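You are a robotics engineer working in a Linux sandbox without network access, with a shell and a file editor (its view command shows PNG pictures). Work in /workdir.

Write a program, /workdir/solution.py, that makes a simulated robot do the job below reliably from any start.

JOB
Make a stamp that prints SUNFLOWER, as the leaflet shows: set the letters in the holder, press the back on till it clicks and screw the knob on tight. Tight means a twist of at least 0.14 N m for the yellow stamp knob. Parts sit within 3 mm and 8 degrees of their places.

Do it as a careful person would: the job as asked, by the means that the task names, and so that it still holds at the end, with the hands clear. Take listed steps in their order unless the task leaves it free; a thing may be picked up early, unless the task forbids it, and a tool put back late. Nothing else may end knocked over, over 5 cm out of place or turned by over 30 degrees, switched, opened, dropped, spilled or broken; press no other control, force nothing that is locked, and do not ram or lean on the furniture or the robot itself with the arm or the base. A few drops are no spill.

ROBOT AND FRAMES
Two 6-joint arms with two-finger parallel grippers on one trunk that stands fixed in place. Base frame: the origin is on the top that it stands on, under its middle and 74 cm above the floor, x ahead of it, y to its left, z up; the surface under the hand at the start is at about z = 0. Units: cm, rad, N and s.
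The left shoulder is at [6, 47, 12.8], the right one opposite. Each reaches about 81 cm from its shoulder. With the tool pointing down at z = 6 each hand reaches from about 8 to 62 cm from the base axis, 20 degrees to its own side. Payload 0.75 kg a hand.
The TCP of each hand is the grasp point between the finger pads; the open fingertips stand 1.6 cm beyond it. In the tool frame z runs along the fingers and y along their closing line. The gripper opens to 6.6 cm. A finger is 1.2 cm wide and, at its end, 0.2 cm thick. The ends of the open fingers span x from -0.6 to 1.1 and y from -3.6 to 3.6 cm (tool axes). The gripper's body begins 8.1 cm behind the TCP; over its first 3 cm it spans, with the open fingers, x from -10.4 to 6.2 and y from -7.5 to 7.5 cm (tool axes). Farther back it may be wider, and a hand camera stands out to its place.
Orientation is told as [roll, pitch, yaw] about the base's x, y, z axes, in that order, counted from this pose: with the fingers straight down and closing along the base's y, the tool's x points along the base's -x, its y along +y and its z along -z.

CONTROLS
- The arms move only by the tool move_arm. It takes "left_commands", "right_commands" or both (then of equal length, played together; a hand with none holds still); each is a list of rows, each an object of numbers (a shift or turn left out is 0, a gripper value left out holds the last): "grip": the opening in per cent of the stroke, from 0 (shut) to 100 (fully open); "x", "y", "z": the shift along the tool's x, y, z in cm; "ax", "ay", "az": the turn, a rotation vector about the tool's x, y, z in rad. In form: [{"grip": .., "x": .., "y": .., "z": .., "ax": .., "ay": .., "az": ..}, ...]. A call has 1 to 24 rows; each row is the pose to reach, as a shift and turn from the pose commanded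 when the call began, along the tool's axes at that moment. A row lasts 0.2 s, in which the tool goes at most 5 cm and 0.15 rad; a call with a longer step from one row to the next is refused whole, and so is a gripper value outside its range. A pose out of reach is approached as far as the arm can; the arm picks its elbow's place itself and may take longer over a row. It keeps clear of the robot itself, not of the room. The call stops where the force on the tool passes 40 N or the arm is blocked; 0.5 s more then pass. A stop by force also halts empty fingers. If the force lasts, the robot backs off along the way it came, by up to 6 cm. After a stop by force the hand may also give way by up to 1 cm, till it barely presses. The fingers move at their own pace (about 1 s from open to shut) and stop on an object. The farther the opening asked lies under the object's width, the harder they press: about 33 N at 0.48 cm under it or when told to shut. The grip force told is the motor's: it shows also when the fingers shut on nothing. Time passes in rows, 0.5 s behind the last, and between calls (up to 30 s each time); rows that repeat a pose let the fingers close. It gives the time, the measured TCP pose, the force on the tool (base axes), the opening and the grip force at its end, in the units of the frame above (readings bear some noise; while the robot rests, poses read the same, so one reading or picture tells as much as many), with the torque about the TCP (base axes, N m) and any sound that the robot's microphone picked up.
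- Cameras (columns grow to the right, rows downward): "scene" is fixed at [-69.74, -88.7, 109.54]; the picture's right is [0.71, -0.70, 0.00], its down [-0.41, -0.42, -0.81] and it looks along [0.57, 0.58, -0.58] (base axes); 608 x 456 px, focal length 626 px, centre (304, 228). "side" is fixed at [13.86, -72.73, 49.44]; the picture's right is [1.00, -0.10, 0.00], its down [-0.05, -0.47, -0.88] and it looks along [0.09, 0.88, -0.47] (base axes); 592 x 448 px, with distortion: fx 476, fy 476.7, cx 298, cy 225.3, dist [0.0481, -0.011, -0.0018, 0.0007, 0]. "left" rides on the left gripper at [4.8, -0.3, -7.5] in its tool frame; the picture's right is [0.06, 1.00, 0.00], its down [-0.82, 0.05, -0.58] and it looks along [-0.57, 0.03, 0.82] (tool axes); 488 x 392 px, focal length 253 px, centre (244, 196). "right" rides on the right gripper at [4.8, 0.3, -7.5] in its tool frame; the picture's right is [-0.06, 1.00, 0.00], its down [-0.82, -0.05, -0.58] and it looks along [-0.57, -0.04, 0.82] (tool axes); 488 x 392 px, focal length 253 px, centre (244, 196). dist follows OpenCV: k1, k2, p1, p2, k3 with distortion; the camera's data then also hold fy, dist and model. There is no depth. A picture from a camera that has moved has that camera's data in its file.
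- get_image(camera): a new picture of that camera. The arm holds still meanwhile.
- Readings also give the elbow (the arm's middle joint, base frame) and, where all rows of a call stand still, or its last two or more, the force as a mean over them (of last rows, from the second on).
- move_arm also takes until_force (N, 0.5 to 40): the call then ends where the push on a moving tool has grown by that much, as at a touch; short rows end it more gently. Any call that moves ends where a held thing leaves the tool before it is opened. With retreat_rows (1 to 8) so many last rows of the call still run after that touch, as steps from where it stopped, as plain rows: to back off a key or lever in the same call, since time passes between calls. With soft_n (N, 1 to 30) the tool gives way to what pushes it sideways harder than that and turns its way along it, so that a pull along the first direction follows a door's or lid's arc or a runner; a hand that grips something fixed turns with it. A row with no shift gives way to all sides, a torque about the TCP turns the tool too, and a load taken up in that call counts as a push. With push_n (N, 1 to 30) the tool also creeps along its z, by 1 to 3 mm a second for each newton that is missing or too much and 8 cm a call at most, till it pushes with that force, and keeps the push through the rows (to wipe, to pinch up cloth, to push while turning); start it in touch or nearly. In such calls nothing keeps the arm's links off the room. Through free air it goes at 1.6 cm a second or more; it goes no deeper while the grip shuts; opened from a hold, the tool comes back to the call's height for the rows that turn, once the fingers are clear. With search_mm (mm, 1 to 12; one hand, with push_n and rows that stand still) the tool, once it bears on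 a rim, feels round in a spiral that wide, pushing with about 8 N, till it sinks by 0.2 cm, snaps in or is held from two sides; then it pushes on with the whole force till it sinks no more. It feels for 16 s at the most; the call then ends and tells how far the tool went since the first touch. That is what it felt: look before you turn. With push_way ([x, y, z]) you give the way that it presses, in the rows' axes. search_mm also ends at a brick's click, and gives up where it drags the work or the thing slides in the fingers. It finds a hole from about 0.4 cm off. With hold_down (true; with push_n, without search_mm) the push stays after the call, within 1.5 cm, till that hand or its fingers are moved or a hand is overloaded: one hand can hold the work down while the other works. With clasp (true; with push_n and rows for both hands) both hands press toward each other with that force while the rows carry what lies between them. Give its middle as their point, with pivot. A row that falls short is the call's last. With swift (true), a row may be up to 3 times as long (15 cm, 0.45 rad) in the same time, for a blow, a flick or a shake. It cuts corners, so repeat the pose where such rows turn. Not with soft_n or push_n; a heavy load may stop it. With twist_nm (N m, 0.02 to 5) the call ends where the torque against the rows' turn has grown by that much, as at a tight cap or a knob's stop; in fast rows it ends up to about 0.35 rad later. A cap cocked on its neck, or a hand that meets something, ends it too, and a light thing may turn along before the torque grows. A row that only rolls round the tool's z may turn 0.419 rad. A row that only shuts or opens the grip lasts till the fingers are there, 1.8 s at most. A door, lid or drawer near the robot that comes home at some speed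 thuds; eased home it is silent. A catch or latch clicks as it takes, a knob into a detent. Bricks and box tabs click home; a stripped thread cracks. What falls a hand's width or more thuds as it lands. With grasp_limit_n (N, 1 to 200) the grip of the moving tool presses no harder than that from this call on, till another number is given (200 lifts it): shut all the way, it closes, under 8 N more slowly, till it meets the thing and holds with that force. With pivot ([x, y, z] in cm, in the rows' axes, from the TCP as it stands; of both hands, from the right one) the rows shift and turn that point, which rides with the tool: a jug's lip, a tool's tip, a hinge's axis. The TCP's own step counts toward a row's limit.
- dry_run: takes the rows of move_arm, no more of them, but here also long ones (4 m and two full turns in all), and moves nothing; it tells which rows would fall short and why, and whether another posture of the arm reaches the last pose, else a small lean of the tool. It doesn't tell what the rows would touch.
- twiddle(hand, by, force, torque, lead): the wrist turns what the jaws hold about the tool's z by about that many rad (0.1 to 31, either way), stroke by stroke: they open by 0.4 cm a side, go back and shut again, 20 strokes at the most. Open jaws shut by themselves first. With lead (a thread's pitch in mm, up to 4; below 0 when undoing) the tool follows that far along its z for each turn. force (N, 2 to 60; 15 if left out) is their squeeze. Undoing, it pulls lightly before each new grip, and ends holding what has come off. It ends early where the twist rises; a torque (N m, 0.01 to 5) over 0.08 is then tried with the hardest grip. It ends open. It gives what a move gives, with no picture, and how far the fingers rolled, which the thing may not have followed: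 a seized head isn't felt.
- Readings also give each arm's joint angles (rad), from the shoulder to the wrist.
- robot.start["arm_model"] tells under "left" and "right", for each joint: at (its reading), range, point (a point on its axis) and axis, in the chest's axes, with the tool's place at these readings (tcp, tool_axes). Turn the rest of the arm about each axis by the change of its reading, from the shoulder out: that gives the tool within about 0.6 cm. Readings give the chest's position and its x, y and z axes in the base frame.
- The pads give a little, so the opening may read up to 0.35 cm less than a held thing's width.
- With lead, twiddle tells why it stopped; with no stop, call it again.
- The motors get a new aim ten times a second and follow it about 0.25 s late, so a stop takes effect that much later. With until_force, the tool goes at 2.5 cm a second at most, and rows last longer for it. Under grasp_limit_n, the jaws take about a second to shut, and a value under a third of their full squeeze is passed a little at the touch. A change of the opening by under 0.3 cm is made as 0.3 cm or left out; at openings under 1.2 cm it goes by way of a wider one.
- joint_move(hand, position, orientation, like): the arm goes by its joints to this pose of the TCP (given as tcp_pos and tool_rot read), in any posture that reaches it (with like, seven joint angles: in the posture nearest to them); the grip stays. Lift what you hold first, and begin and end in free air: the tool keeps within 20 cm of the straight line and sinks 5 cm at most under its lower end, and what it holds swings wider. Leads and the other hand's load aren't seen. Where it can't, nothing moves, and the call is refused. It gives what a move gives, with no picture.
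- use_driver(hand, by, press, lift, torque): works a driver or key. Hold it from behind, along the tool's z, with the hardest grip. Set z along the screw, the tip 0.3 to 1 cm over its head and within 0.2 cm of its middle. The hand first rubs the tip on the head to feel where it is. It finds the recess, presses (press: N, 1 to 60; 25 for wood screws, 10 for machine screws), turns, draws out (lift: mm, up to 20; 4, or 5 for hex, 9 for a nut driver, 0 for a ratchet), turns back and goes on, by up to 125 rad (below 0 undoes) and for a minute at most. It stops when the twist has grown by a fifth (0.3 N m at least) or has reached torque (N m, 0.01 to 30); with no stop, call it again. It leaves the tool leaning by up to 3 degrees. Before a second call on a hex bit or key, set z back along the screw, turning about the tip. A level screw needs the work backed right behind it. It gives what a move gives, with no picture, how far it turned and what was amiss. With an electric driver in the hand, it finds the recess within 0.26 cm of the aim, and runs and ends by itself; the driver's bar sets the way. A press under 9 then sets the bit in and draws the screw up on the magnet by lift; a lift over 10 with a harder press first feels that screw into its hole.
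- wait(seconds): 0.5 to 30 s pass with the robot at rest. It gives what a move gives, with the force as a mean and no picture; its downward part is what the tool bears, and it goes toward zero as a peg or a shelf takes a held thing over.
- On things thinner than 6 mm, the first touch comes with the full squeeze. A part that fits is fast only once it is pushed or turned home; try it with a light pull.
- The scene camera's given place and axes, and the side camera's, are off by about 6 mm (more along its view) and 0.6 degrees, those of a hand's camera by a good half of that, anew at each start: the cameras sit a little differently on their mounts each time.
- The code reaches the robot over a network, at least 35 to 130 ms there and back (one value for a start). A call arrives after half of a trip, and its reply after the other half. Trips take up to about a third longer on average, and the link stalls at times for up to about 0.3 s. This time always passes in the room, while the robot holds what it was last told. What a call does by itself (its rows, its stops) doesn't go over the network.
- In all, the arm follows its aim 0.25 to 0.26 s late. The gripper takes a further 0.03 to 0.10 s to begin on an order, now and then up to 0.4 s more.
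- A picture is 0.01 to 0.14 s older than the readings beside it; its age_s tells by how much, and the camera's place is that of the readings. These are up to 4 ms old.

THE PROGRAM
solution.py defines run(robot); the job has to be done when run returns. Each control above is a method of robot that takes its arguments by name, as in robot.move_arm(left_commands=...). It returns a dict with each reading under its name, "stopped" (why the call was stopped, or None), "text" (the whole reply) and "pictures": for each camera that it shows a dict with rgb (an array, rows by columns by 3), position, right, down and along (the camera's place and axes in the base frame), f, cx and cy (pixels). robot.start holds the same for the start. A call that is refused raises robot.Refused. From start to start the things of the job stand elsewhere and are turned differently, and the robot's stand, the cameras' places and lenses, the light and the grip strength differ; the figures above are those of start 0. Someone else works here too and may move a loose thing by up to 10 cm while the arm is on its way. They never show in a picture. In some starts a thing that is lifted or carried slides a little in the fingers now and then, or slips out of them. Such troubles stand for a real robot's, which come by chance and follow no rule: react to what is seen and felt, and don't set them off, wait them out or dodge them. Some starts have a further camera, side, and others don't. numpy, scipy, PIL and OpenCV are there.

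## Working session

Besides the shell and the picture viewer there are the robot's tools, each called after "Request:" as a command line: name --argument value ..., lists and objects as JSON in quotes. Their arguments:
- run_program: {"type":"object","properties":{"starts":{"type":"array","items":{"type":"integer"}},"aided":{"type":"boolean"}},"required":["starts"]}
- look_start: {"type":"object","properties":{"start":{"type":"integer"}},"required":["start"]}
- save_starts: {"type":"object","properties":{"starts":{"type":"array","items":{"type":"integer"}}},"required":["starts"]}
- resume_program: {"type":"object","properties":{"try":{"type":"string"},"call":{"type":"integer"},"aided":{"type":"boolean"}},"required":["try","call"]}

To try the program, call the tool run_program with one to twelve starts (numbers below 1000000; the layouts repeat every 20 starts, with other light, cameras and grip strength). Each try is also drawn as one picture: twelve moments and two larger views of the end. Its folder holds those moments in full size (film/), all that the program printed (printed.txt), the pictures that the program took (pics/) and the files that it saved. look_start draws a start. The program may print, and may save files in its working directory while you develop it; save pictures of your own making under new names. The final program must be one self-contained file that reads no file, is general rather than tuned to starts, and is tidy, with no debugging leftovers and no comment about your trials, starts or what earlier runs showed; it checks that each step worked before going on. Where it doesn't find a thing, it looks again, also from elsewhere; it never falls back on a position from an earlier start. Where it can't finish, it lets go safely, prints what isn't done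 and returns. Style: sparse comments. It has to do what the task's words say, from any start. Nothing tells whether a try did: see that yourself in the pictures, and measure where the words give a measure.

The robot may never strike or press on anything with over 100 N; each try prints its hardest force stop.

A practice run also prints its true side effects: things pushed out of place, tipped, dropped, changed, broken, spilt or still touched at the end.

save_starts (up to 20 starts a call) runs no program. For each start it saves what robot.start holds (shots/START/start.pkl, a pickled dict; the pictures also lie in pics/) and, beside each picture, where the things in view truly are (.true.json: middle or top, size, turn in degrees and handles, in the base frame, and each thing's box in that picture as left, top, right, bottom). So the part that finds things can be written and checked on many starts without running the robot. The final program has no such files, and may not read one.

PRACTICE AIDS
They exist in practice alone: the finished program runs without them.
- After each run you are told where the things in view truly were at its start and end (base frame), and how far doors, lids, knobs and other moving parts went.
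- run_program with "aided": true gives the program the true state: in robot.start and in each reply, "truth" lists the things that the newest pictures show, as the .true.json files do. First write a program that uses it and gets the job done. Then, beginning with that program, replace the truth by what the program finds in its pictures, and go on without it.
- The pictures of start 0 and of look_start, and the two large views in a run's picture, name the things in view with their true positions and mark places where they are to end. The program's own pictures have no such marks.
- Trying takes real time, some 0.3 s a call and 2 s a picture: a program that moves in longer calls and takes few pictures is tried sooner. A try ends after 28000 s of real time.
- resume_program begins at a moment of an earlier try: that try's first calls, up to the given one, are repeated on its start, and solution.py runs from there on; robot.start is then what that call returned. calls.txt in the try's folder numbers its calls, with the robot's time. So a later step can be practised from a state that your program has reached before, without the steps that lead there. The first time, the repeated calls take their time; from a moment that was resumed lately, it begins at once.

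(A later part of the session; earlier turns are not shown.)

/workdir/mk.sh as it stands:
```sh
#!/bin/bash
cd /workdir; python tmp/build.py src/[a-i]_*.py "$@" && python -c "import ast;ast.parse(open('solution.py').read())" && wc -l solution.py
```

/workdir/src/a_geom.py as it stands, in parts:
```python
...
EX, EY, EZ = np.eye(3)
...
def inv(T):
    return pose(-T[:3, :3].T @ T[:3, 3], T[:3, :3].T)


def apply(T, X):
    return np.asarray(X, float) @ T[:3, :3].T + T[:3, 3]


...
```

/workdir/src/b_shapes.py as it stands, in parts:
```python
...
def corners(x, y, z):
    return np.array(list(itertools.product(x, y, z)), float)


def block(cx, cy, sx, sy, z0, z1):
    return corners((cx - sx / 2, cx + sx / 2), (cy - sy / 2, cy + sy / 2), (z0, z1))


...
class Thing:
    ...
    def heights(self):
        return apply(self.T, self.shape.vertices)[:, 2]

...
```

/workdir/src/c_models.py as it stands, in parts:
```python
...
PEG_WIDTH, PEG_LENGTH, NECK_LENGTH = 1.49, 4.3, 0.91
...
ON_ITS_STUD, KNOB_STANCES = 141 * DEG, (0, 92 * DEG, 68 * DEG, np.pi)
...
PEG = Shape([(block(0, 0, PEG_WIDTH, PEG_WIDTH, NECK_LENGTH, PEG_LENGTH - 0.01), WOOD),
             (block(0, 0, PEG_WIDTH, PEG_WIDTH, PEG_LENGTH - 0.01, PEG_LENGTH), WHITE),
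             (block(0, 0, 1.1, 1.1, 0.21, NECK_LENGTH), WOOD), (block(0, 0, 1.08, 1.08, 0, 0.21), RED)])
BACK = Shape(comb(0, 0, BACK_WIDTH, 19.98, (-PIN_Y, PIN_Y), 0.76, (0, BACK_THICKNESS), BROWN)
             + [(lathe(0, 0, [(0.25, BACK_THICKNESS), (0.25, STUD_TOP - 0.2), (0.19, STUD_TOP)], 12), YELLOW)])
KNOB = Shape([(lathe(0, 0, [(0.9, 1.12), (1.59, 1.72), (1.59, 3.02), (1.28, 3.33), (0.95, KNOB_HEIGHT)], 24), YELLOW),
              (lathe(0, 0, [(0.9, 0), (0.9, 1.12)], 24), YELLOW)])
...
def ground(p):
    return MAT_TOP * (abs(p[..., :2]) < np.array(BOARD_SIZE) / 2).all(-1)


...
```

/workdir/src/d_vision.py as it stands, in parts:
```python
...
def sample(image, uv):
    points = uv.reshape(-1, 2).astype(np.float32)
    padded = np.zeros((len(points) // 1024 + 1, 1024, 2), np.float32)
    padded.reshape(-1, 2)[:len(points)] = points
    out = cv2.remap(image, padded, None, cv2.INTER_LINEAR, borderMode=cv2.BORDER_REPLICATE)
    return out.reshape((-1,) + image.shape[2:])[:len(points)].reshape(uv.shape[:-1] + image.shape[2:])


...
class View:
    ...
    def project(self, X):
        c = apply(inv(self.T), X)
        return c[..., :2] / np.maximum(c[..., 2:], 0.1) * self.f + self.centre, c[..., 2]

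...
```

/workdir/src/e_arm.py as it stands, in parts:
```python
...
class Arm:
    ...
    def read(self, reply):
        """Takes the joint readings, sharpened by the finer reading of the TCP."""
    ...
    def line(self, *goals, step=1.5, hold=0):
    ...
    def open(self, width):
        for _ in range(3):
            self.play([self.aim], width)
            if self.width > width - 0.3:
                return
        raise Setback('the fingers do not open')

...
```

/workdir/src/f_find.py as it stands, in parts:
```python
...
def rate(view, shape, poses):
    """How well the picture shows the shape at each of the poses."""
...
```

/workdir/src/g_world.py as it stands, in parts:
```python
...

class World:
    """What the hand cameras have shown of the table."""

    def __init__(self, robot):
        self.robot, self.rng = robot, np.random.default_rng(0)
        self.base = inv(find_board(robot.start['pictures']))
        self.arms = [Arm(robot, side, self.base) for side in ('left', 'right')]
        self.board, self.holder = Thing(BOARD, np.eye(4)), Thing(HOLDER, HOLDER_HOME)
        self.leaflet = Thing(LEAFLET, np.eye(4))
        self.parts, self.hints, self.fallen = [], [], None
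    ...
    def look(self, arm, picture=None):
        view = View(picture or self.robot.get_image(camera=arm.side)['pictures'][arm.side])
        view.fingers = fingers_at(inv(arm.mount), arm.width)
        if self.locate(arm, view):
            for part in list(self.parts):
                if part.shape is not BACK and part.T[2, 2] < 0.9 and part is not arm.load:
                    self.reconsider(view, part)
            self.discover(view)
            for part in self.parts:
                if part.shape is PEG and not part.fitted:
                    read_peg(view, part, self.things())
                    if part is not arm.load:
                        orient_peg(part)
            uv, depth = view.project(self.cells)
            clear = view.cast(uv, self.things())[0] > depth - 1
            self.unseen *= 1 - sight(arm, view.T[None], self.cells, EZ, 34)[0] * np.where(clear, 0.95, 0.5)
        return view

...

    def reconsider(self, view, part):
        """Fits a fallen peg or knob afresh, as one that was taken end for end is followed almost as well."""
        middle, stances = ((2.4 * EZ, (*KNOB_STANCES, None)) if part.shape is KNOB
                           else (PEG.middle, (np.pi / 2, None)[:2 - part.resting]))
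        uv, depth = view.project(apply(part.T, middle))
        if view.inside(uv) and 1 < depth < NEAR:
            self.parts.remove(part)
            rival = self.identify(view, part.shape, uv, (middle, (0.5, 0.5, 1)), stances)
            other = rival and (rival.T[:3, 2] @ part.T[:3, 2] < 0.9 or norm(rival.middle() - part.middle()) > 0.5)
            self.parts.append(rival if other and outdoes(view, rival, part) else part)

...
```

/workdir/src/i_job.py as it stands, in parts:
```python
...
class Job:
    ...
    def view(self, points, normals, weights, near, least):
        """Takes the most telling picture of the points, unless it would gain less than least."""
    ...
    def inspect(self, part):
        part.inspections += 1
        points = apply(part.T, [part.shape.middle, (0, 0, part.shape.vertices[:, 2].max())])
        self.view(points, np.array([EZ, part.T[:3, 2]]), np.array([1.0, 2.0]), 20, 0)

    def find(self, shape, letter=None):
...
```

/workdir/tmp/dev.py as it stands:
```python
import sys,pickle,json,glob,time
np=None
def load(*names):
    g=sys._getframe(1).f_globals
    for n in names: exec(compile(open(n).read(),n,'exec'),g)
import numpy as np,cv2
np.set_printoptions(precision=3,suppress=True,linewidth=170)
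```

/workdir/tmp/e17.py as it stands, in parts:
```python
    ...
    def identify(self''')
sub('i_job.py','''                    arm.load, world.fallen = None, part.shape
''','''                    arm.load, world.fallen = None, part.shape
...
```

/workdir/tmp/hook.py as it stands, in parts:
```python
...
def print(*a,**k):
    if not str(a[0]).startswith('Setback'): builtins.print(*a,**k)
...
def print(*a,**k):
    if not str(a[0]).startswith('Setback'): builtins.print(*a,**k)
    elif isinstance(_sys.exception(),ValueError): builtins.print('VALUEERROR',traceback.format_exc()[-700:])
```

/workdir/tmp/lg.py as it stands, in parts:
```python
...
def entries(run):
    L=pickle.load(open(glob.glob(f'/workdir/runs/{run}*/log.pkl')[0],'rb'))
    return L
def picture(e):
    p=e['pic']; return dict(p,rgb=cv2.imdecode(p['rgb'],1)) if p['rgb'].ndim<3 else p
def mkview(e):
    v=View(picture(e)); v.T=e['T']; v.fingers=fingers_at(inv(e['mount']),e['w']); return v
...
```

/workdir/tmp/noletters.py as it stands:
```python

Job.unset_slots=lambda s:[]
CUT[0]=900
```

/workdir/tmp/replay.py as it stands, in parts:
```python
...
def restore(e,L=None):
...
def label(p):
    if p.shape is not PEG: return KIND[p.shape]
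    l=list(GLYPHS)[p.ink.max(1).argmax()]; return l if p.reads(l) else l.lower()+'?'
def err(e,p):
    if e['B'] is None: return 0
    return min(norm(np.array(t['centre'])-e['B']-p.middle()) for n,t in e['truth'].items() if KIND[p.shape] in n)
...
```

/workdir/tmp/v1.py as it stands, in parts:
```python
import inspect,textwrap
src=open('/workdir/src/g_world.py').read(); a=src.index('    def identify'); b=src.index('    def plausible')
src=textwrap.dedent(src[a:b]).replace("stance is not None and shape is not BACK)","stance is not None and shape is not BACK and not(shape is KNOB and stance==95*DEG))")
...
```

```bash
cd /workdir; awk '$1>=0 && $1<=75' runs/032_start317/log.txt | cut -c1-220; cat runs/032_start317/printed.txt | tail -8 | cut -c1-300; echo; awk '$1>=125 && $1<=560' runs/032_start316/log.txt | grep -E "U|u\?|SETB|\+" | cut -c1-200 | head -30
```

```text
   0.0 c0 look 0 l 5.4s 0.76/594 h121 mv [-1.2, -17.8, 0.8] +d?:0.00/d1 +a?:0.00/a1 +s?:0.00/e1 +f?:0.00/f1 +d?:0.00/o1 +knob:0.00/1 +back~:0.00/1
   0.0 c0 look 1 r 1.7s 0.72/574 h156 mv [1.1, -13.1, 1.3] e?:0.88/e1 knob:0.50/1 back~:0.65/1 +y?:0.00/y1 +w?:0.00/w1
   0.0 c0 >> set_letter 0
   0.0 c0 >> inspect d?
  16.6 c5 look 2 l 0.7s 0.93/362 h0 mv [-1.0, 1.4, -0.4] f?:1.00/f1 o?:1.00/o1
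  16.6 c5 >> inspect f?
  19.2 c7 look 3 l 0.4s 0.92/360 h0 mv [0.4, 0.5, -0.2] F:1.00/f1 O:0.84/o1
  19.2 c7 >> inspect a?
  21.8 c9 look 4 l 0.5s 0.94/495 h0 mv [-0.2, -0.3, 0.4] d?:0.93/d1 A:1.00/a1 F:0.96/f1 O:0.88/o1
  21.8 c9 >> inspect d?
  24.6 c11 look 5 l 0.6s 0.96/464 h0 mv [0.3, -0.1, -0.3] D:1.00/d1 A:0.99/a1
  24.6 c11 >> scan 8
  28.5 c13 look 6 l 2.1s 0.90/653 h144 mv [0.4, 0.9, 0.4] E:1.00/e1 knob:0.92/1 back~:0.80/0 +N:0.00/n1 +s?:0.00/s1 +U:0.00/u1
  28.5 c13 >> inspect s?
  33.0 c15 look 7 l 0.4s 0.91/159 h0 mv [0.2, 0.7, -0.6] S:0.96/s1
  33.0 c15 PLAN S [12.21, 4.1, 3.04] up1.00 left pitch 0.05 cost 0.0 final 0.0s
  36.4 c18 look 8 l 2.2s 0.92/299 h0 mv [0.3, -0.2, 0.4] back~:0.96/1 S:1.00/s1
  40.7 c20 look 9 l 0.5s 0.86/234 h0 mv [0.4, -0.0, -0.1] back~:0.93/1 S:0.96/s1
  45.2 c22    !! stopped in row 8 (left hand): the held thing left the tool; the commanded pose is now the measured one
  45.2 c22 SETBACK stopped in row 8 (left hand): the held thing left the tool; the commanded pose is now the measured one ['line', 'follow', 'order', 'order']
  50.0 c27 look 10 l 2.1s 0.85/457 h12 mv [-0.2, 0.0, 0.0] back~:0.97/1 y?:1.00/y1 w?:0.91/w1 +S:0.00/s1
  50.0 c27 >> set_letter 0
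  50.0 c27 PLAN S [12.23, 4.14, 3.04] up1.00 left pitch -0.03 cost 0.0 final 0.0s
  55.1 c30 look 11 l 1.3s 0.91/303 h0 mv [-0.1, -0.0, -0.0] back~:0.96/2 S:1.00/s1
  58.5 c32 look 12 l 0.5s 0.85/231 h0 mv [0.3, -0.0, -0.1] back~:0.89/1 S:0.98/s1
  62.5 c35 look 13 l 0.7s 0.93/272 h0 mv [-0.3, -0.0, -0.1] knob:0.65/1 back~:0.96/2 S*:0.93/s0
  62.5 c35    picked 1.39 [-0.2, 0.2, 0.3, 6.4, 7.4, 1.1]
  66.5 c37 look 14 l 1.0s 0.86/380 h120 mv [0.9, -0.1, 0.3] back~:0.80/2 y?:0.91/y1 w?:0.97/w1 S*:0.96/s1
  69.3 c39 look 15 l 1.2s 0.85/355 h124 mv [0.2, -0.0, 0.1] back~:0.95/2 y?:0.94/y1 w?:0.80/w1 S*:0.96/s1
  69.3 c39    lower [-0.0, 0.1, 45.0, -7.5, -2.7, 3.0] [1.0, -0.4, 3.0]
  72.5 c41 look 16 l 1.0s 0.80/311 h146 mv [-0.1, 0.4, 0.0] back~:0.95/2 y?:0.80/y1 S*:0.95/s0
  72.5 c41    lower [0.3, 0.0, 25.6, -7.5, -6.6, 3.5] [0.9, -0.6, 1.7]
  72.5 c41    before [0.3, 0.0, 25.6, -7.5, -6.6, 3.5] [0.9, -0.6, 1.7]
t1332 real2638 cpu547 looks163 ['45:stopped in row 8 (left hand)', '148:DROP N', '209:DROP F', '525:DROP E', '679:DROP back', '761:DROP knob', '800:no way was found to grip and', '832:no way was found to grip and', '868:a pose is out of reach', '903:no way was found to grip and', '936:no way was fou

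 126.7 c72 look 18 r 2.6s 1.00/20 h0 mv [-0.1, 1.0, -0.2] U*:0.99/u1
 133.8 c73 DROP U [-7.51, 5.06, 7.88]
 133.8 c73 SETBACK DROP U ['swing', 'follow', 'order', 'order']
 149.4 c81 look 20 l 3.4s 0.86/730 h213 mv [1.3, 0.2, -0.6] D:1.00/d3 A:0.96/a2 E:0.84/e1 back~:0.98/0 S:1.00/s1 R:0.90/r1 O:0.90/o1 +f?:0.00/u2
 251.6 c120 look 36 r 1.8s 0.83/565 h72 mv [-0.8, 1.2, -0.3] back~:0.95/1 Y:1.00/y1 N:0.92/n1 L:0.97/l1 R:0.53/r2 l?:0.78/u6 +l?~:0.00/l28
 332.4 c150 SETBACK it was not found ['g', 'set_letter', 'fetch', 'find']
 337.3 c152 look 48 r 3.5s 0.77/670 h126 mv [1.4, 0.9, -2.4] knob:0.87/1 back~:0.97/1 S:1.00/s1 +y?:0.00/y3 +R:0.00/r1 +N:0.00/n1 +L:0.00/l1 +u?:0.00/u2
 337.3 c152 >> inspect u?
 343.2 c154 look 49 r 1.2s 0.81/544 h139 mv [0.2, 0.1, 0.2] knob:0.94/1 back~:0.92/0 y?:0.95/y4 u?:0.45/u2
 343.2 c154 >> inspect u?
 350.1 c158 look 51 r 0.9s 0.76/507 h160 mv [-0.1, 0.0, -0.3] back~:0.99/0 y?:0.94/y4 R:0.83/r1 L:0.94/l1 L:0.42/u2 +O:0.00/o1 +w?:0.00/w1
 364.5 c164 look 53 l 0.7s 0.87/728 h61 mv [0.8, -2.1, -0.5] back~:1.00/0 S:1.00/s1 L:0.75/u2 +D:0.00/d1 +a?:0.00/a3 +E:0.00/e1 +F:0.00/f1
 476.4 c202 look 67 l 3.1s 0.89/335 h307 mv [-2.0, 1.7, -1.2] S:0.99/s1 R:0.85/r1 L:0.52/u6 +s?:0.00/r222
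 523.1 c217 SETBACK it was not found ['g', 'set_letter', 'fetch', 'find']
 529.6 c219 look 74 r 2.1s 0.78/724 h159 mv [0.7, 0.2, -0.0] S:0.91/s1 +N:0.00/n1 +L:0.00/l1 +s?:0.00/o1 +back~:0.00/7 +d?~:0.00/u1 LOST back:0.87/0
 535.9 c222 look 75 r 0.4s 0.81/170 h90 mv [-0.5, 0.2, -0.8] N:0.97/n1 L:1.00/l1 +R:0.00/r1
 549.2 c232 look 78 r 2.4s 0.81/369 h66 mv [-0.6, -0.2, 1.1] N*:0.77/n1 +s?:0.00/e2
 558.1 c235 SETBACK DROP N ['line', 'follow', 'order', 'order']
```

```bash
cd /workdir; cat tmp/cr.py; awk '$1>=149 && $1<=260' runs/032_start316/log.txt | grep -E "/u[0-9]" | sed -E 's/ [A-Za-z+~?]+:[0-9.]+\/([^u][0-9]*|[0-9]+)( |$)/ /g; s/ [A-Za-z+~?]+:[0-9.]+\/([^u][0-9]*|[0-9]+)( |$)/ /g' | cut -c1-120; python - <<'E'
import sys; sys.path.insert(0,'/workdir/tmp')
from lg import *
L=entries('032_start316')
for i in (20,36,48,74,80): print(i,[t for n,t in L[i]['truth'].items() if ' U' in n],L[i]['B'])
E
```

```text
# RUN:want:idx : crop round the truth, raw and with the logged overlay
from rb import *
ims=[]
for spec in sys.argv[1:]:
    run,want,i=spec.split(':'); e=entries(run)[int(i)]; v=mkview(e); sc=things(e); c=truthof(e,want); uv=v.project(c)[0]
    im=np.pad(overlay(v,sc,[t for t in sc[2:] if norm(t.middle()-c)<3],3),((200,200),(200,200),(0,0))); x,y=(uv*3).astype(int).clip(0,[1464,1176])+200
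    im=im[y-150:y+150,x-160:x+160][::-1,::-1].copy(); cv2.putText(im,spec[4:],(5,15),0,.5,(0,0,255),1); ims.append(im)
grid(ims,5)
 149.4 c81 look 20 l 3.4s 0.86/730 h213 mv [1.3, 0.2, -0.6] back~:0.98/0 +f?:0.00/u2
 154.8 c83 look 21 l 0.8s 0.87/599 h161 mv [0.7, -0.4, -0.4] S:1.00/s1 f?:0.55/u3
 157.8 c85 look 22 l 1.6s 0.91/438 h228 mv [0.1, -0.9, -0.9] O:0.87/o1 l?:0.57/u2
 161.7 c87 look 23 l 0.9s 0.86/488 h154 mv [-0.1, 0.2, -1.3] R:1.00/r1 l?:0.61/u3
 175.2 c92 look 25 r 1.0s 0.83/778 h97 mv [-0.3, 0.4, 0.2] L:0.96/l1 l?:0.62/u2
 200.7 c101 look 28 r 3.3s 0.84/441 h210 mv [0.0, 0.1, 0.2] L:0.52/u2
 205.8 c103 look 29 r 3.6s 0.86/401 h213 mv [-0.0, -0.1, -0.1] l?:0.46/u2
 211.6 c105 look 30 r 2.7s 0.82/408 h147 mv [0.6, -0.0, -0.2] l?:0.69/u5
 216.2 c107 look 31 r 2.8s 0.79/341 h158 mv [-0.0, 0.1, 0.0] l?:0.78/u5
 251.6 c120 look 36 r 1.8s 0.83/565 h72 mv [-0.8, 1.2, -0.3] L:0.97/l1 l?:0.78/u6 
 255.6 c122 look 37 r 1.1s 0.81/705 h51 mv [-0.1, 0.2, -0.2] back~:0.95/0 S:1.00/s1 f?:0.77/u6 LOST 
20 [] [36.5  3.   0. ]
36 [] [36.5  3.   0. ]
48 [] [36.5  3.   0. ]
74 [] [36.5  3.   0. ]
80 [] [36.5  3.   0. ]
```

```bash
cd /workdir; cat tmp/rb.py | head -20; python tmp/cr.py $(for i in 20 21 22 23 28 30 48 49 51 74; do echo 032_start316:u:$i; done); python - <<'E'
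import sys; sys.path.insert(0,'/workdir/tmp')
from lg import *
L=entries('032_start316')
for i in (20,36,48,74,80): print(i,[t for n,t in L[i]['truth'].items() if 'r u' in n])
E
```

```text
# rediscovery benchmark: remove one part from the state and see whether the look finds it again
from replay import *
import time
def truthof(e,want): return next((np.array(v['centre'])-e['B'] for n,v in e['truth'].items() if f'letter {want.lower()} ' in n or want in ('back','knob') and want in n),None)
def trial(e,want):
    w,a=restore(e); c=truthof(e,want); kind=want if len(want)>1 else 'peg'
    if c is None or a.load and KIND[a.load.shape]==kind and norm(a.load.middle()-c)<9 and (kind!='peg' or label(a.load)==want): return None
    v=mkview(e); uv,d=v.project(c)
    if d<1 or not v.inside(uv,10) or v.cast(uv[None],v.hand())[1][0]>=0: return None
    w.parts=[p for p in w.parts if p is a.load or not(KIND[p.shape]==kind and norm(p.middle()-c)<(1.45 if kind=='peg' else 99))]; old=list(w.parts)
    t=time.process_time(); w.look(a,picture(e)); t=time.process_time()-t
    new=[p for p in w.parts if p not in old]; hit=[p for p in new if KIND[p.shape]==kind and norm(p.middle()-c)<2.5]
    ghosts=[f'GHOST {label(p)}{p.middle().round(1)}' for p in new if err(e,p)>1.2 and p not in hit]
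    return norm(c-v.T[:3,3]),(f"{label(hit[0])}{'' if hit[0].resting else '~'}/{10*norm(hit[0].middle()-c):.0f}"+(f'u{hit[0].T[2,2]:.1f}' if hit[0].T[2,2]<.9 else '') if hit else '-'),ghosts,t
if __name__=='__main__':
    for spec in sys.argv[1:]:
        run,want,a,b,*mx=spec.split(':'); L=entries(run); out=[]
        for i in range(int(a),min(int(b),len(L))):
            r=trial(L[i],want)
            if r: out.append(f'{i}({r[0]:.0f}):{r[1]}'+''.join(r[2]))
20 [{'name': 'letter u peg', 'centre': [31.6, 1.2, 3.1], 'size': [1.5, 1.5, 4.3], 'yaw': -149.0, 'tilt': 180, 'foot_top_z': [0.9, 5.2]}]
36 [{'name': 'letter u peg', 'centre': [31.6, 1.2, 3.1], 'size': [1.5, 1.5, 4.3], 'yaw': -149.0, 'tilt': 180, 'foot_top_z': [0.9, 5.2]}]
48 [{'name': 'letter u peg', 'centre': [31.6, 1.2, 3.1], 'size': [1.5, 1.5, 4.3], 'yaw': -149.0, 'tilt': 180, 'foot_top_z': [0.9, 5.2]}]
74 [{'name': 'letter u peg', 'centre': [31.6, 1.2, 3.1], 'size': [1.5, 1.5, 4.3], 'yaw': -149.0, 'tilt': 180, 'foot_top_z': [0.9, 5.2]}]
80 [{'name': 'letter u peg', 'centre': [31.6, 1.2, 3.1], 'size': [1.5, 1.5, 4.3], 'yaw': -149.0, 'tilt': 180, 'foot_top_z': [0.9, 5.2]}]
```

View /workdir/tmp/a.png

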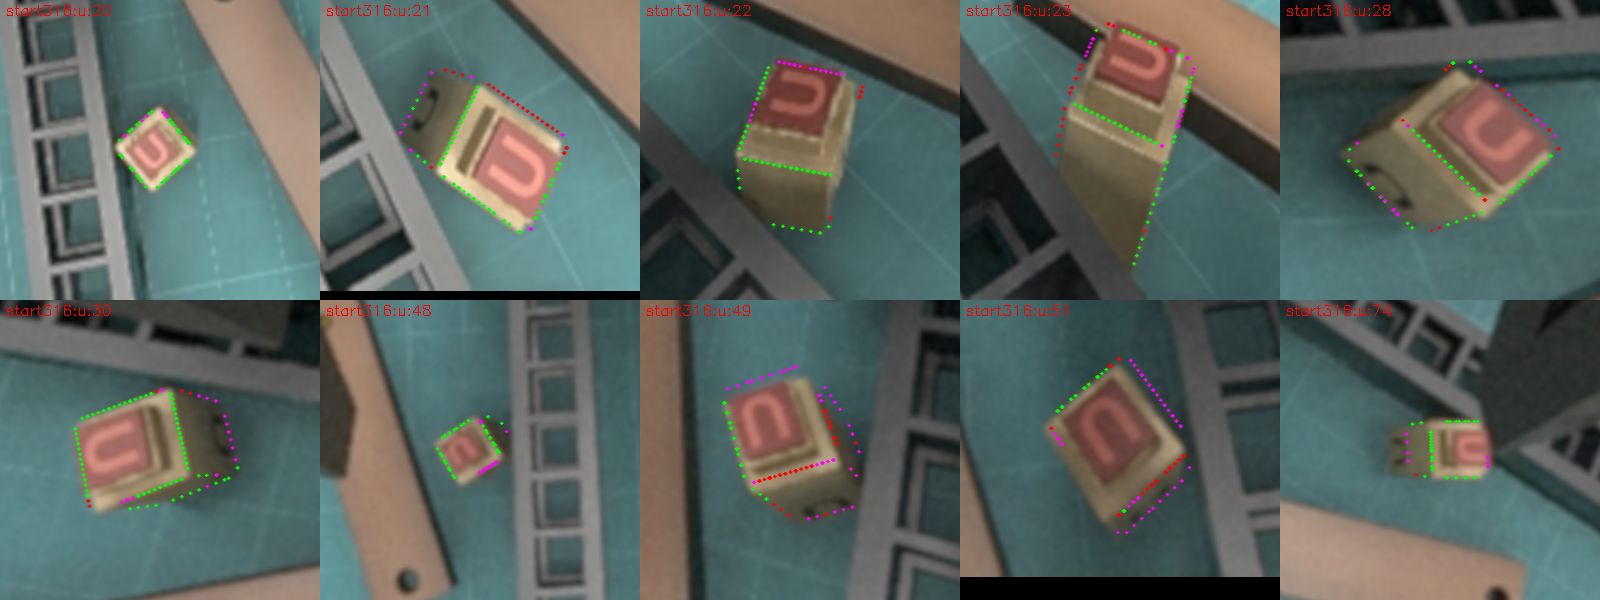

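```bash
cd /workdir; cat > tmp/e.py <<'E'
import sys; sys.path.insert(0,'tmp'); from sub import sub
sub('g_world.py',"""                if part.shape is not BACK and part.T[2, 2] < 0.9 and part is not arm.load:
                    self.reconsider(view, part)
""","""                if part is not arm.load and (stances := other_stances(part)):
                    self.reconsider(view, part, stances)
""")
sub('g_world.py','''    def reconsider(self, view, part):
        """Fits a fallen peg or knob afresh, as one that was taken end for end is followed almost as well."""
        middle, stances = ((2.4 * EZ, (*KNOB_STANCES, None)) if part.shape is KNOB
                           else (PEG.middle, (np.pi / 2, None)[:2 - part.resting]))
''','''    def reconsider(self, view, part, stances):
        """Fits a peg or knob afresh, as one that was taken end for end is followed almost as well."""
        middle = 2.4 * EZ if part.shape is KNOB else PEG.middle
''')
sub('g_world.py','''class World:
''','''def other_stances(part):
    """The stances in which a part that may have fallen is worth fitting again."""
    up = part.T[2, 2]
    if part.shape is not PEG:
        return (*KNOB_STANCES, None) if part.shape is KNOB and up < 0.9 else ()
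    if abs(up) < 0.9 or up < 0 and not part.resting:
        return (np.pi / 2, None)[:2 - part.resting]
    on_ground = part.heights().min() < ground(part.middle()) + 0.1
    return (np.pi * (up > 0),) if on_ground and 0 < part.share < 0.85 else ()


class World:
''')
sub('i_job.py',"""        self.view(points, np.array([EZ, part.T[:3, 2]]), np.array([1.0, 2.0]), 20, 0)
""","""        face = part.T[:3, 2 if part.T[2, 2] > -0.85 else part.inspections % 2]
        self.view(points, np.array([EZ, face]), np.array([1.0, 2.0]), 20, 0)
""")
E
python tmp/e.py; cat > tmp/rcs.py <<'E'
# standing pegs: RUN[:from:to]
from replay import *
OUT=[]
_id=World.identify
def rec(self,view,p,st):
    if p.shape is not PEG or abs(p.T[2,2])<.9: return
    got=[]
    def idf(s,*a):
        r=_id(s,*a); got.append(r); return r
    World.identify=idf; _rec(self,view,p,st); World.identify=_id
    if got:
        r=got[0]; me=f'{label(p)}{p.T[2,2]:.0f}s{p.share:.2f}'; N[0]+=1
        if r is not None:
            d=np.diff(rate(view,PEG,np.array([p.T,r.T])))[0]
            OUT.append(me+f"x[{10*err(E,r):.0f} d{d:.0f} s{r.share:.2f}]"+('' if p in self.parts else 'SWAP'))
_rec=World.reconsider; World.reconsider=rec
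World.discover=lambda s,v:None
for spec in sys.argv[1:]:
    run,*ab=spec.split(':'); L=entries(run); a,b=map(int,ab) if ab else (0,len(L)); line=[]; N=[0]
    for i in range(a,min(b,len(L))):
        E=L[i]
        if not any(k=='peg' and not h and (d['T'][2,2]<-.9 or d['T'][2,2]>.9 and d['T'][2,3]<1) and norm(d['T'][:3,3]-E['T'][:3,3])<30 for k,d,h in pickle.loads(E['state'])[0]): continue
        w,arm=restore(E); OUT.clear(); w.look(arm,picture(E))
        if OUT: line.append(f'{i}:'+','.join(OUT))
    print(spec,N,*line,flush=True)
E
(python tmp/rcs.py 032_start316:0:130 032_start317 032_start300 032_start302 032_start304 > tmp/c1.txt & python tmp/rcs.py $(ls runs | grep -E "^030") > tmp/c2.txt; wait); cat tmp/c1.txt tmp/c2.txt
```

```text
Still running in the background as job /tmp/bash_jobs.1000/f4d0f4f1b315 (pid 11438).
```

```bash
cd /workdir; cat tmp/c1.txt tmp/c2.txt | cut -c1-700; awk '$1>=529 && $1<=1222' runs/032_start316/log.txt | grep -E "PLAN [Uu]|[Uu]\??~?\*?:[0-9.]+/u" | sed -E 's/ [A-Za-z+~?]+:[0-9.]+\/([^u][0-9]*|[0-9]+)( |$)/ /g; s/ [A-Za-z+~?]+:[0-9.]+\/([^u][0-9]*|[0-9]+)( |$)/ /g' | cut -c1-130 | grep PLAN
```

```text
032_start316:0:130 [72] 23:l?1s0.61x[1 d14 s0.74]SWAP 28:l?1s0.50x[1 d17 s0.65]SWAP 29:L1s0.67x[1 d10 s0.79]SWAP 37:l?1s0.77x[2 d6 s0.73]SWAP 43:f?1s0.77x[1 d12 s0.79]SWAP 50:u?1s0.57x[1 d9 s0.67]SWAP 55:R1s0.81x[2 d-2 s0.70] 56:L1s0.78x[1 d8 s0.82]SWAP 61:L1s0.62x[1 d6 s0.84]SWAP 65:L1s0.64x[1 d8 s0.75]SWAP 68:N1s0.85x[6 d-1 s0.70],L1s0.76x[1 d11 s0.73]SWAP 69:L1s0.62x[1 d9 s0.68]SWAP 80:d?1s0.60x[1 d10 s0.68]SWAP 81:u?1s0.66x[1 d14 s0.69]SWAP 95:l?1s0.42x[1 d12 s0.78]SWAP 106:u?-1s0.85x[3 d-8 s0.71]
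032_start317 [9] 60:E1s0.83x[3 d-9 s0.66]
032_start300 [17] 16:W1s0.76x[2 d-7 s0.67] 19:W1s0.76x[3 d2 s0.73] 31:L1s0.80x[6 d-1 s0.69] 68:E1s0.85x[3 d-8 s0.71] 69:E1s0.80x[3 d1 s0.78] 71:E1s0.68x[3 d5 s0.88]SWAP
032_start302 [21] 34:E1s0.83x[3 d-4 s0.84] 35:E1s0.81x[4 d-6 s0.69]
032_start304 [42] 11:W1s0.85x[3 d-8 s0.91] 80:E1s0.85x[6 d-9 s0.78] 94:E1s0.85x[2 d-12 s0.68]
030_start120 [14] 22:E1s0.70x[3 d3 s0.65] 23:E1s0.80x[8 d-1 s0.68] 61:E1s0.73x[3 d7 s0.86]SWAP 62:E1s0.83x[3 d-2 s0.71]
030_start122 [12] 8:R1s0.80x[3 d4 s0.90]SWAP 9:E1s0.82x[3 d-5 s0.68] 14:L1s0.71x[5 d4 s0.92]SWAP 24:E1s0.78x[3 d-4 s0.67]
030_start124 [15] 16:E1s0.78x[3 d4 s0.78]SWAP 19:o?1s0.77x[13 d6 s0.78]SWAP 22:N1s0.79x[3 d1 s0.73] 26:R1s0.84x[3 d-8 s0.70]
030_start125 [24] 13:R1s0.82x[4 d-10 s0.77] 22:L1s0.81x[8 d-1 s0.80] 37:R1s0.85x[5 d-6 s0.68] 40:R1s0.64x[7 d4 s0.74]SWAP
030_start126 [17] 4:o?1s0.78x[3 d-3 s0.69] 7:l?1s0.84x[7 d2 s0.91] 14:O1s0.70x[9 d5 s0.76]SWAP 33:O1s0.83x[3 d-6 s0.69]
030_start128 [5] 56:W1s0.69x[3 d-0 s0.73]
030_start130 [21] 19:O1s0.83x[4 d-9 s0.85] 25:R1s0.83x[6 d0 s0.69] 33:R1s0.84x[9 d-5 s0.66] 41:R1s0.83x[8 d2 s0.78] 64:R1s0.81x[1 d0 s0.70] 67:R1s0.84x[1 d-14 s0.66] 75:R1s0.84x[3 d-8 s0.75] 77:R1s0.77x[1 d5 s0.72]SWAP
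030_start133 [15] 12:L1s0.85x[8 d-3 s0.77] 21:L1s0.74x[4 d1 s0.71]
030_start134 [24] 25:O1s0.75x[2 d-3 s0.83] 44:o?1s0.75x[3 d-4 s0.65] 62:o?1s0.84x[3 d-10 s0.75] 63:o?1s0.81x[4 d-3 s0.80] 82:R1s0.85x[3 d-7 s0.78]
030_start135 [25] 22:R1s0.75x[8 d-0 s0.82]
030_start136 [5]
030_start137 [8]
1088.8 c527 PLAN u? [-4.86, -1.75, 3.08] up-1.00 left pitch -52.17 cost 1.24 ('stop', [2.9, 6.9, 1.6], np.float64(0.0)) 7.9s
1131.2 c546 PLAN u? [3.03, 4.79, 1.64] up0.00 right pitch 30.0 cost 0.25 ('stop', [2.9, 5.1, 0.9], np.float64(1.0)) 2.4s
1171.1 c566 PLAN U [3.03, 5.02, 3.04] up1.00 left pitch -14.99 cost 0.0 final 0.0s
```

```bash
cd /workdir; cat > tmp/red.py <<'E'
from replay import *
def red(v,T):
    uv=v.project(apply(T,block(0,0,.6,.6,PEG_LENGTH,PEG_LENGTH)))[0]
    r,g,_=sample(v.colour,uv).mean(0); return r-g
for spec in sys.argv[1:]:
    run,*ab=spec.split(':'); L=entries(run); a,b=map(int,ab) if ab else (0,len(L)); out=[];true=[]
    for i in range(a,min(b,len(L))):
        E=L[i]; v=None
        for k,T in E['things']:
            if k!='peg' or T[2,2]<.9 or T[2,3]>1: continue
            c=apply(inv(E['T']),apply(T,PEG.middle)); uv=c[:2]/c[2]*253+(244,196)
            if not(1<c[2]<26 and 3<uv[0]<485 and 3<uv[1]<389): continue
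            v=v or mkview(E); r=red(v,T)
            t=min((t for n,t in E['truth'].items() if 'peg' in n),key=lambda t:norm(np.array(t['centre'])-E['B']-apply(T,PEG.middle)))
            (true if t.get('tilt',0)>170 else out).append(round(float(r),2))
    print(spec,len(out),sorted(out)[-4:],'TRUE',true,flush=True)
E
(python tmp/red.py 032_start316:0:130 032_start317 032_start300 032_start302 032_start304 > tmp/c1.txt & python tmp/red.py $(ls runs | grep -E "^030") > tmp/c2.txt; wait); cat tmp/c1.txt tmp/c2.txt
```

```text
032_start316:0:130 233 [0.09, 0.1, 0.13, 0.13] TRUE [0.44, 0.36, 0.4, 0.4, 0.3, 0.47, 0.5, 0.34, 0.46, 0.29, 0.25, -0.16, 0.48, 0.32, 0.44, 0.48, 0.49, 0.5, -0.15, 0.51, 0.43, 0.51, 0.58, 0.35, 0.26, 0.47, 0.37, -0.1, -0.1, -0.01, -0.04, -0.03, 0.28]
032_start317 104 [0.02, 0.02, 0.04, 0.12] TRUE []
032_start300 90 [0.03, 0.03, 0.06, 0.07] TRUE []
032_start302 123 [0.07, 0.07, 0.09, 0.11] TRUE []
032_start304 193 [0.09, 0.1, 0.13, 0.13] TRUE []
030_start120 97 [0.04, 0.06, 0.08, 0.08] TRUE []
030_start122 91 [0.02, 0.03, 0.03, 0.05] TRUE []
030_start124 158 [0.04, 0.06, 0.08, 0.11] TRUE []
030_start125 103 [0.03, 0.05, 0.06, 0.1] TRUE []
030_start126 101 [0.06, 0.08, 0.09, 0.17] TRUE []
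030_start128 57 [0.02, 0.03, 0.03, 0.03] TRUE []
030_start130 144 [0.06, 0.09, 0.1, 0.12] TRUE []
030_start133 89 [0.02, 0.02, 0.08, 0.1] TRUE []
030_start134 113 [0.09, 0.09, 0.1, 0.13] TRUE []
030_start135 97 [0.03, 0.03, 0.04, 0.04] TRUE []
030_start136 71 [0.02, 0.03, 0.04, 0.04] TRUE []
030_start137 68 [0.01, 0.01, 0.02, 0.02] TRUE []
```

```bash
cd /workdir; cat > tmp/e.py <<'E'
import sys; sys.path.insert(0,'tmp'); from sub import sub
s=open('src/g_world.py').read(); a=s.index('def other_stances'); b=s.index('class World')
s=s[:a]+'''def other_stances(view, part):
    """The stances in which to fit a part afresh that has fallen over, or that shows its rubber for a label."""
    if part.T[2, 2] < 0.9:
        return {PEG: (np.pi / 2, None)[:2 - part.resting], KNOB: (*KNOB_STANCES, None), BACK: ()}[part.shape]
    label = view.project(apply(part.T, corners((-0.3, 0.3), (-0.3, 0.3), [PEG_LENGTH])))[0]
    red, green, _ = sample(view.colour, label).mean(0)
    return (np.pi,) if part.shape is PEG and not part.fitted and red - green > 0.22 else ()


'''+s[b:]
open('src/g_world.py','w').write(s)
sub('g_world.py',"other_stances(part))","other_stances(view, part))")
E
python tmp/e.py; python tmp/rcs.py 032_start316:0:60; ./mk.sh tmp/hook.py tmp/drop.py tmp/noletters.py; awk 'length>120' src/*.py
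```

```text
032_start316:0:60 [17] 22:f?1s0.64x[1 d13 s0.71]SWAP 23:l?1s0.61x[1 d16 s0.71]SWAP 28:l?1s0.50x[1 d17 s0.65]SWAP 29:L1s0.67x[1 d10 s0.80]SWAP 37:l?1s0.77x[2 d6 s0.73]SWAP 50:u?1s0.57x[1 d9 s0.67]SWAP 56:L1s0.78x[1 d8 s0.82]SWAP
2236 solution.py
```

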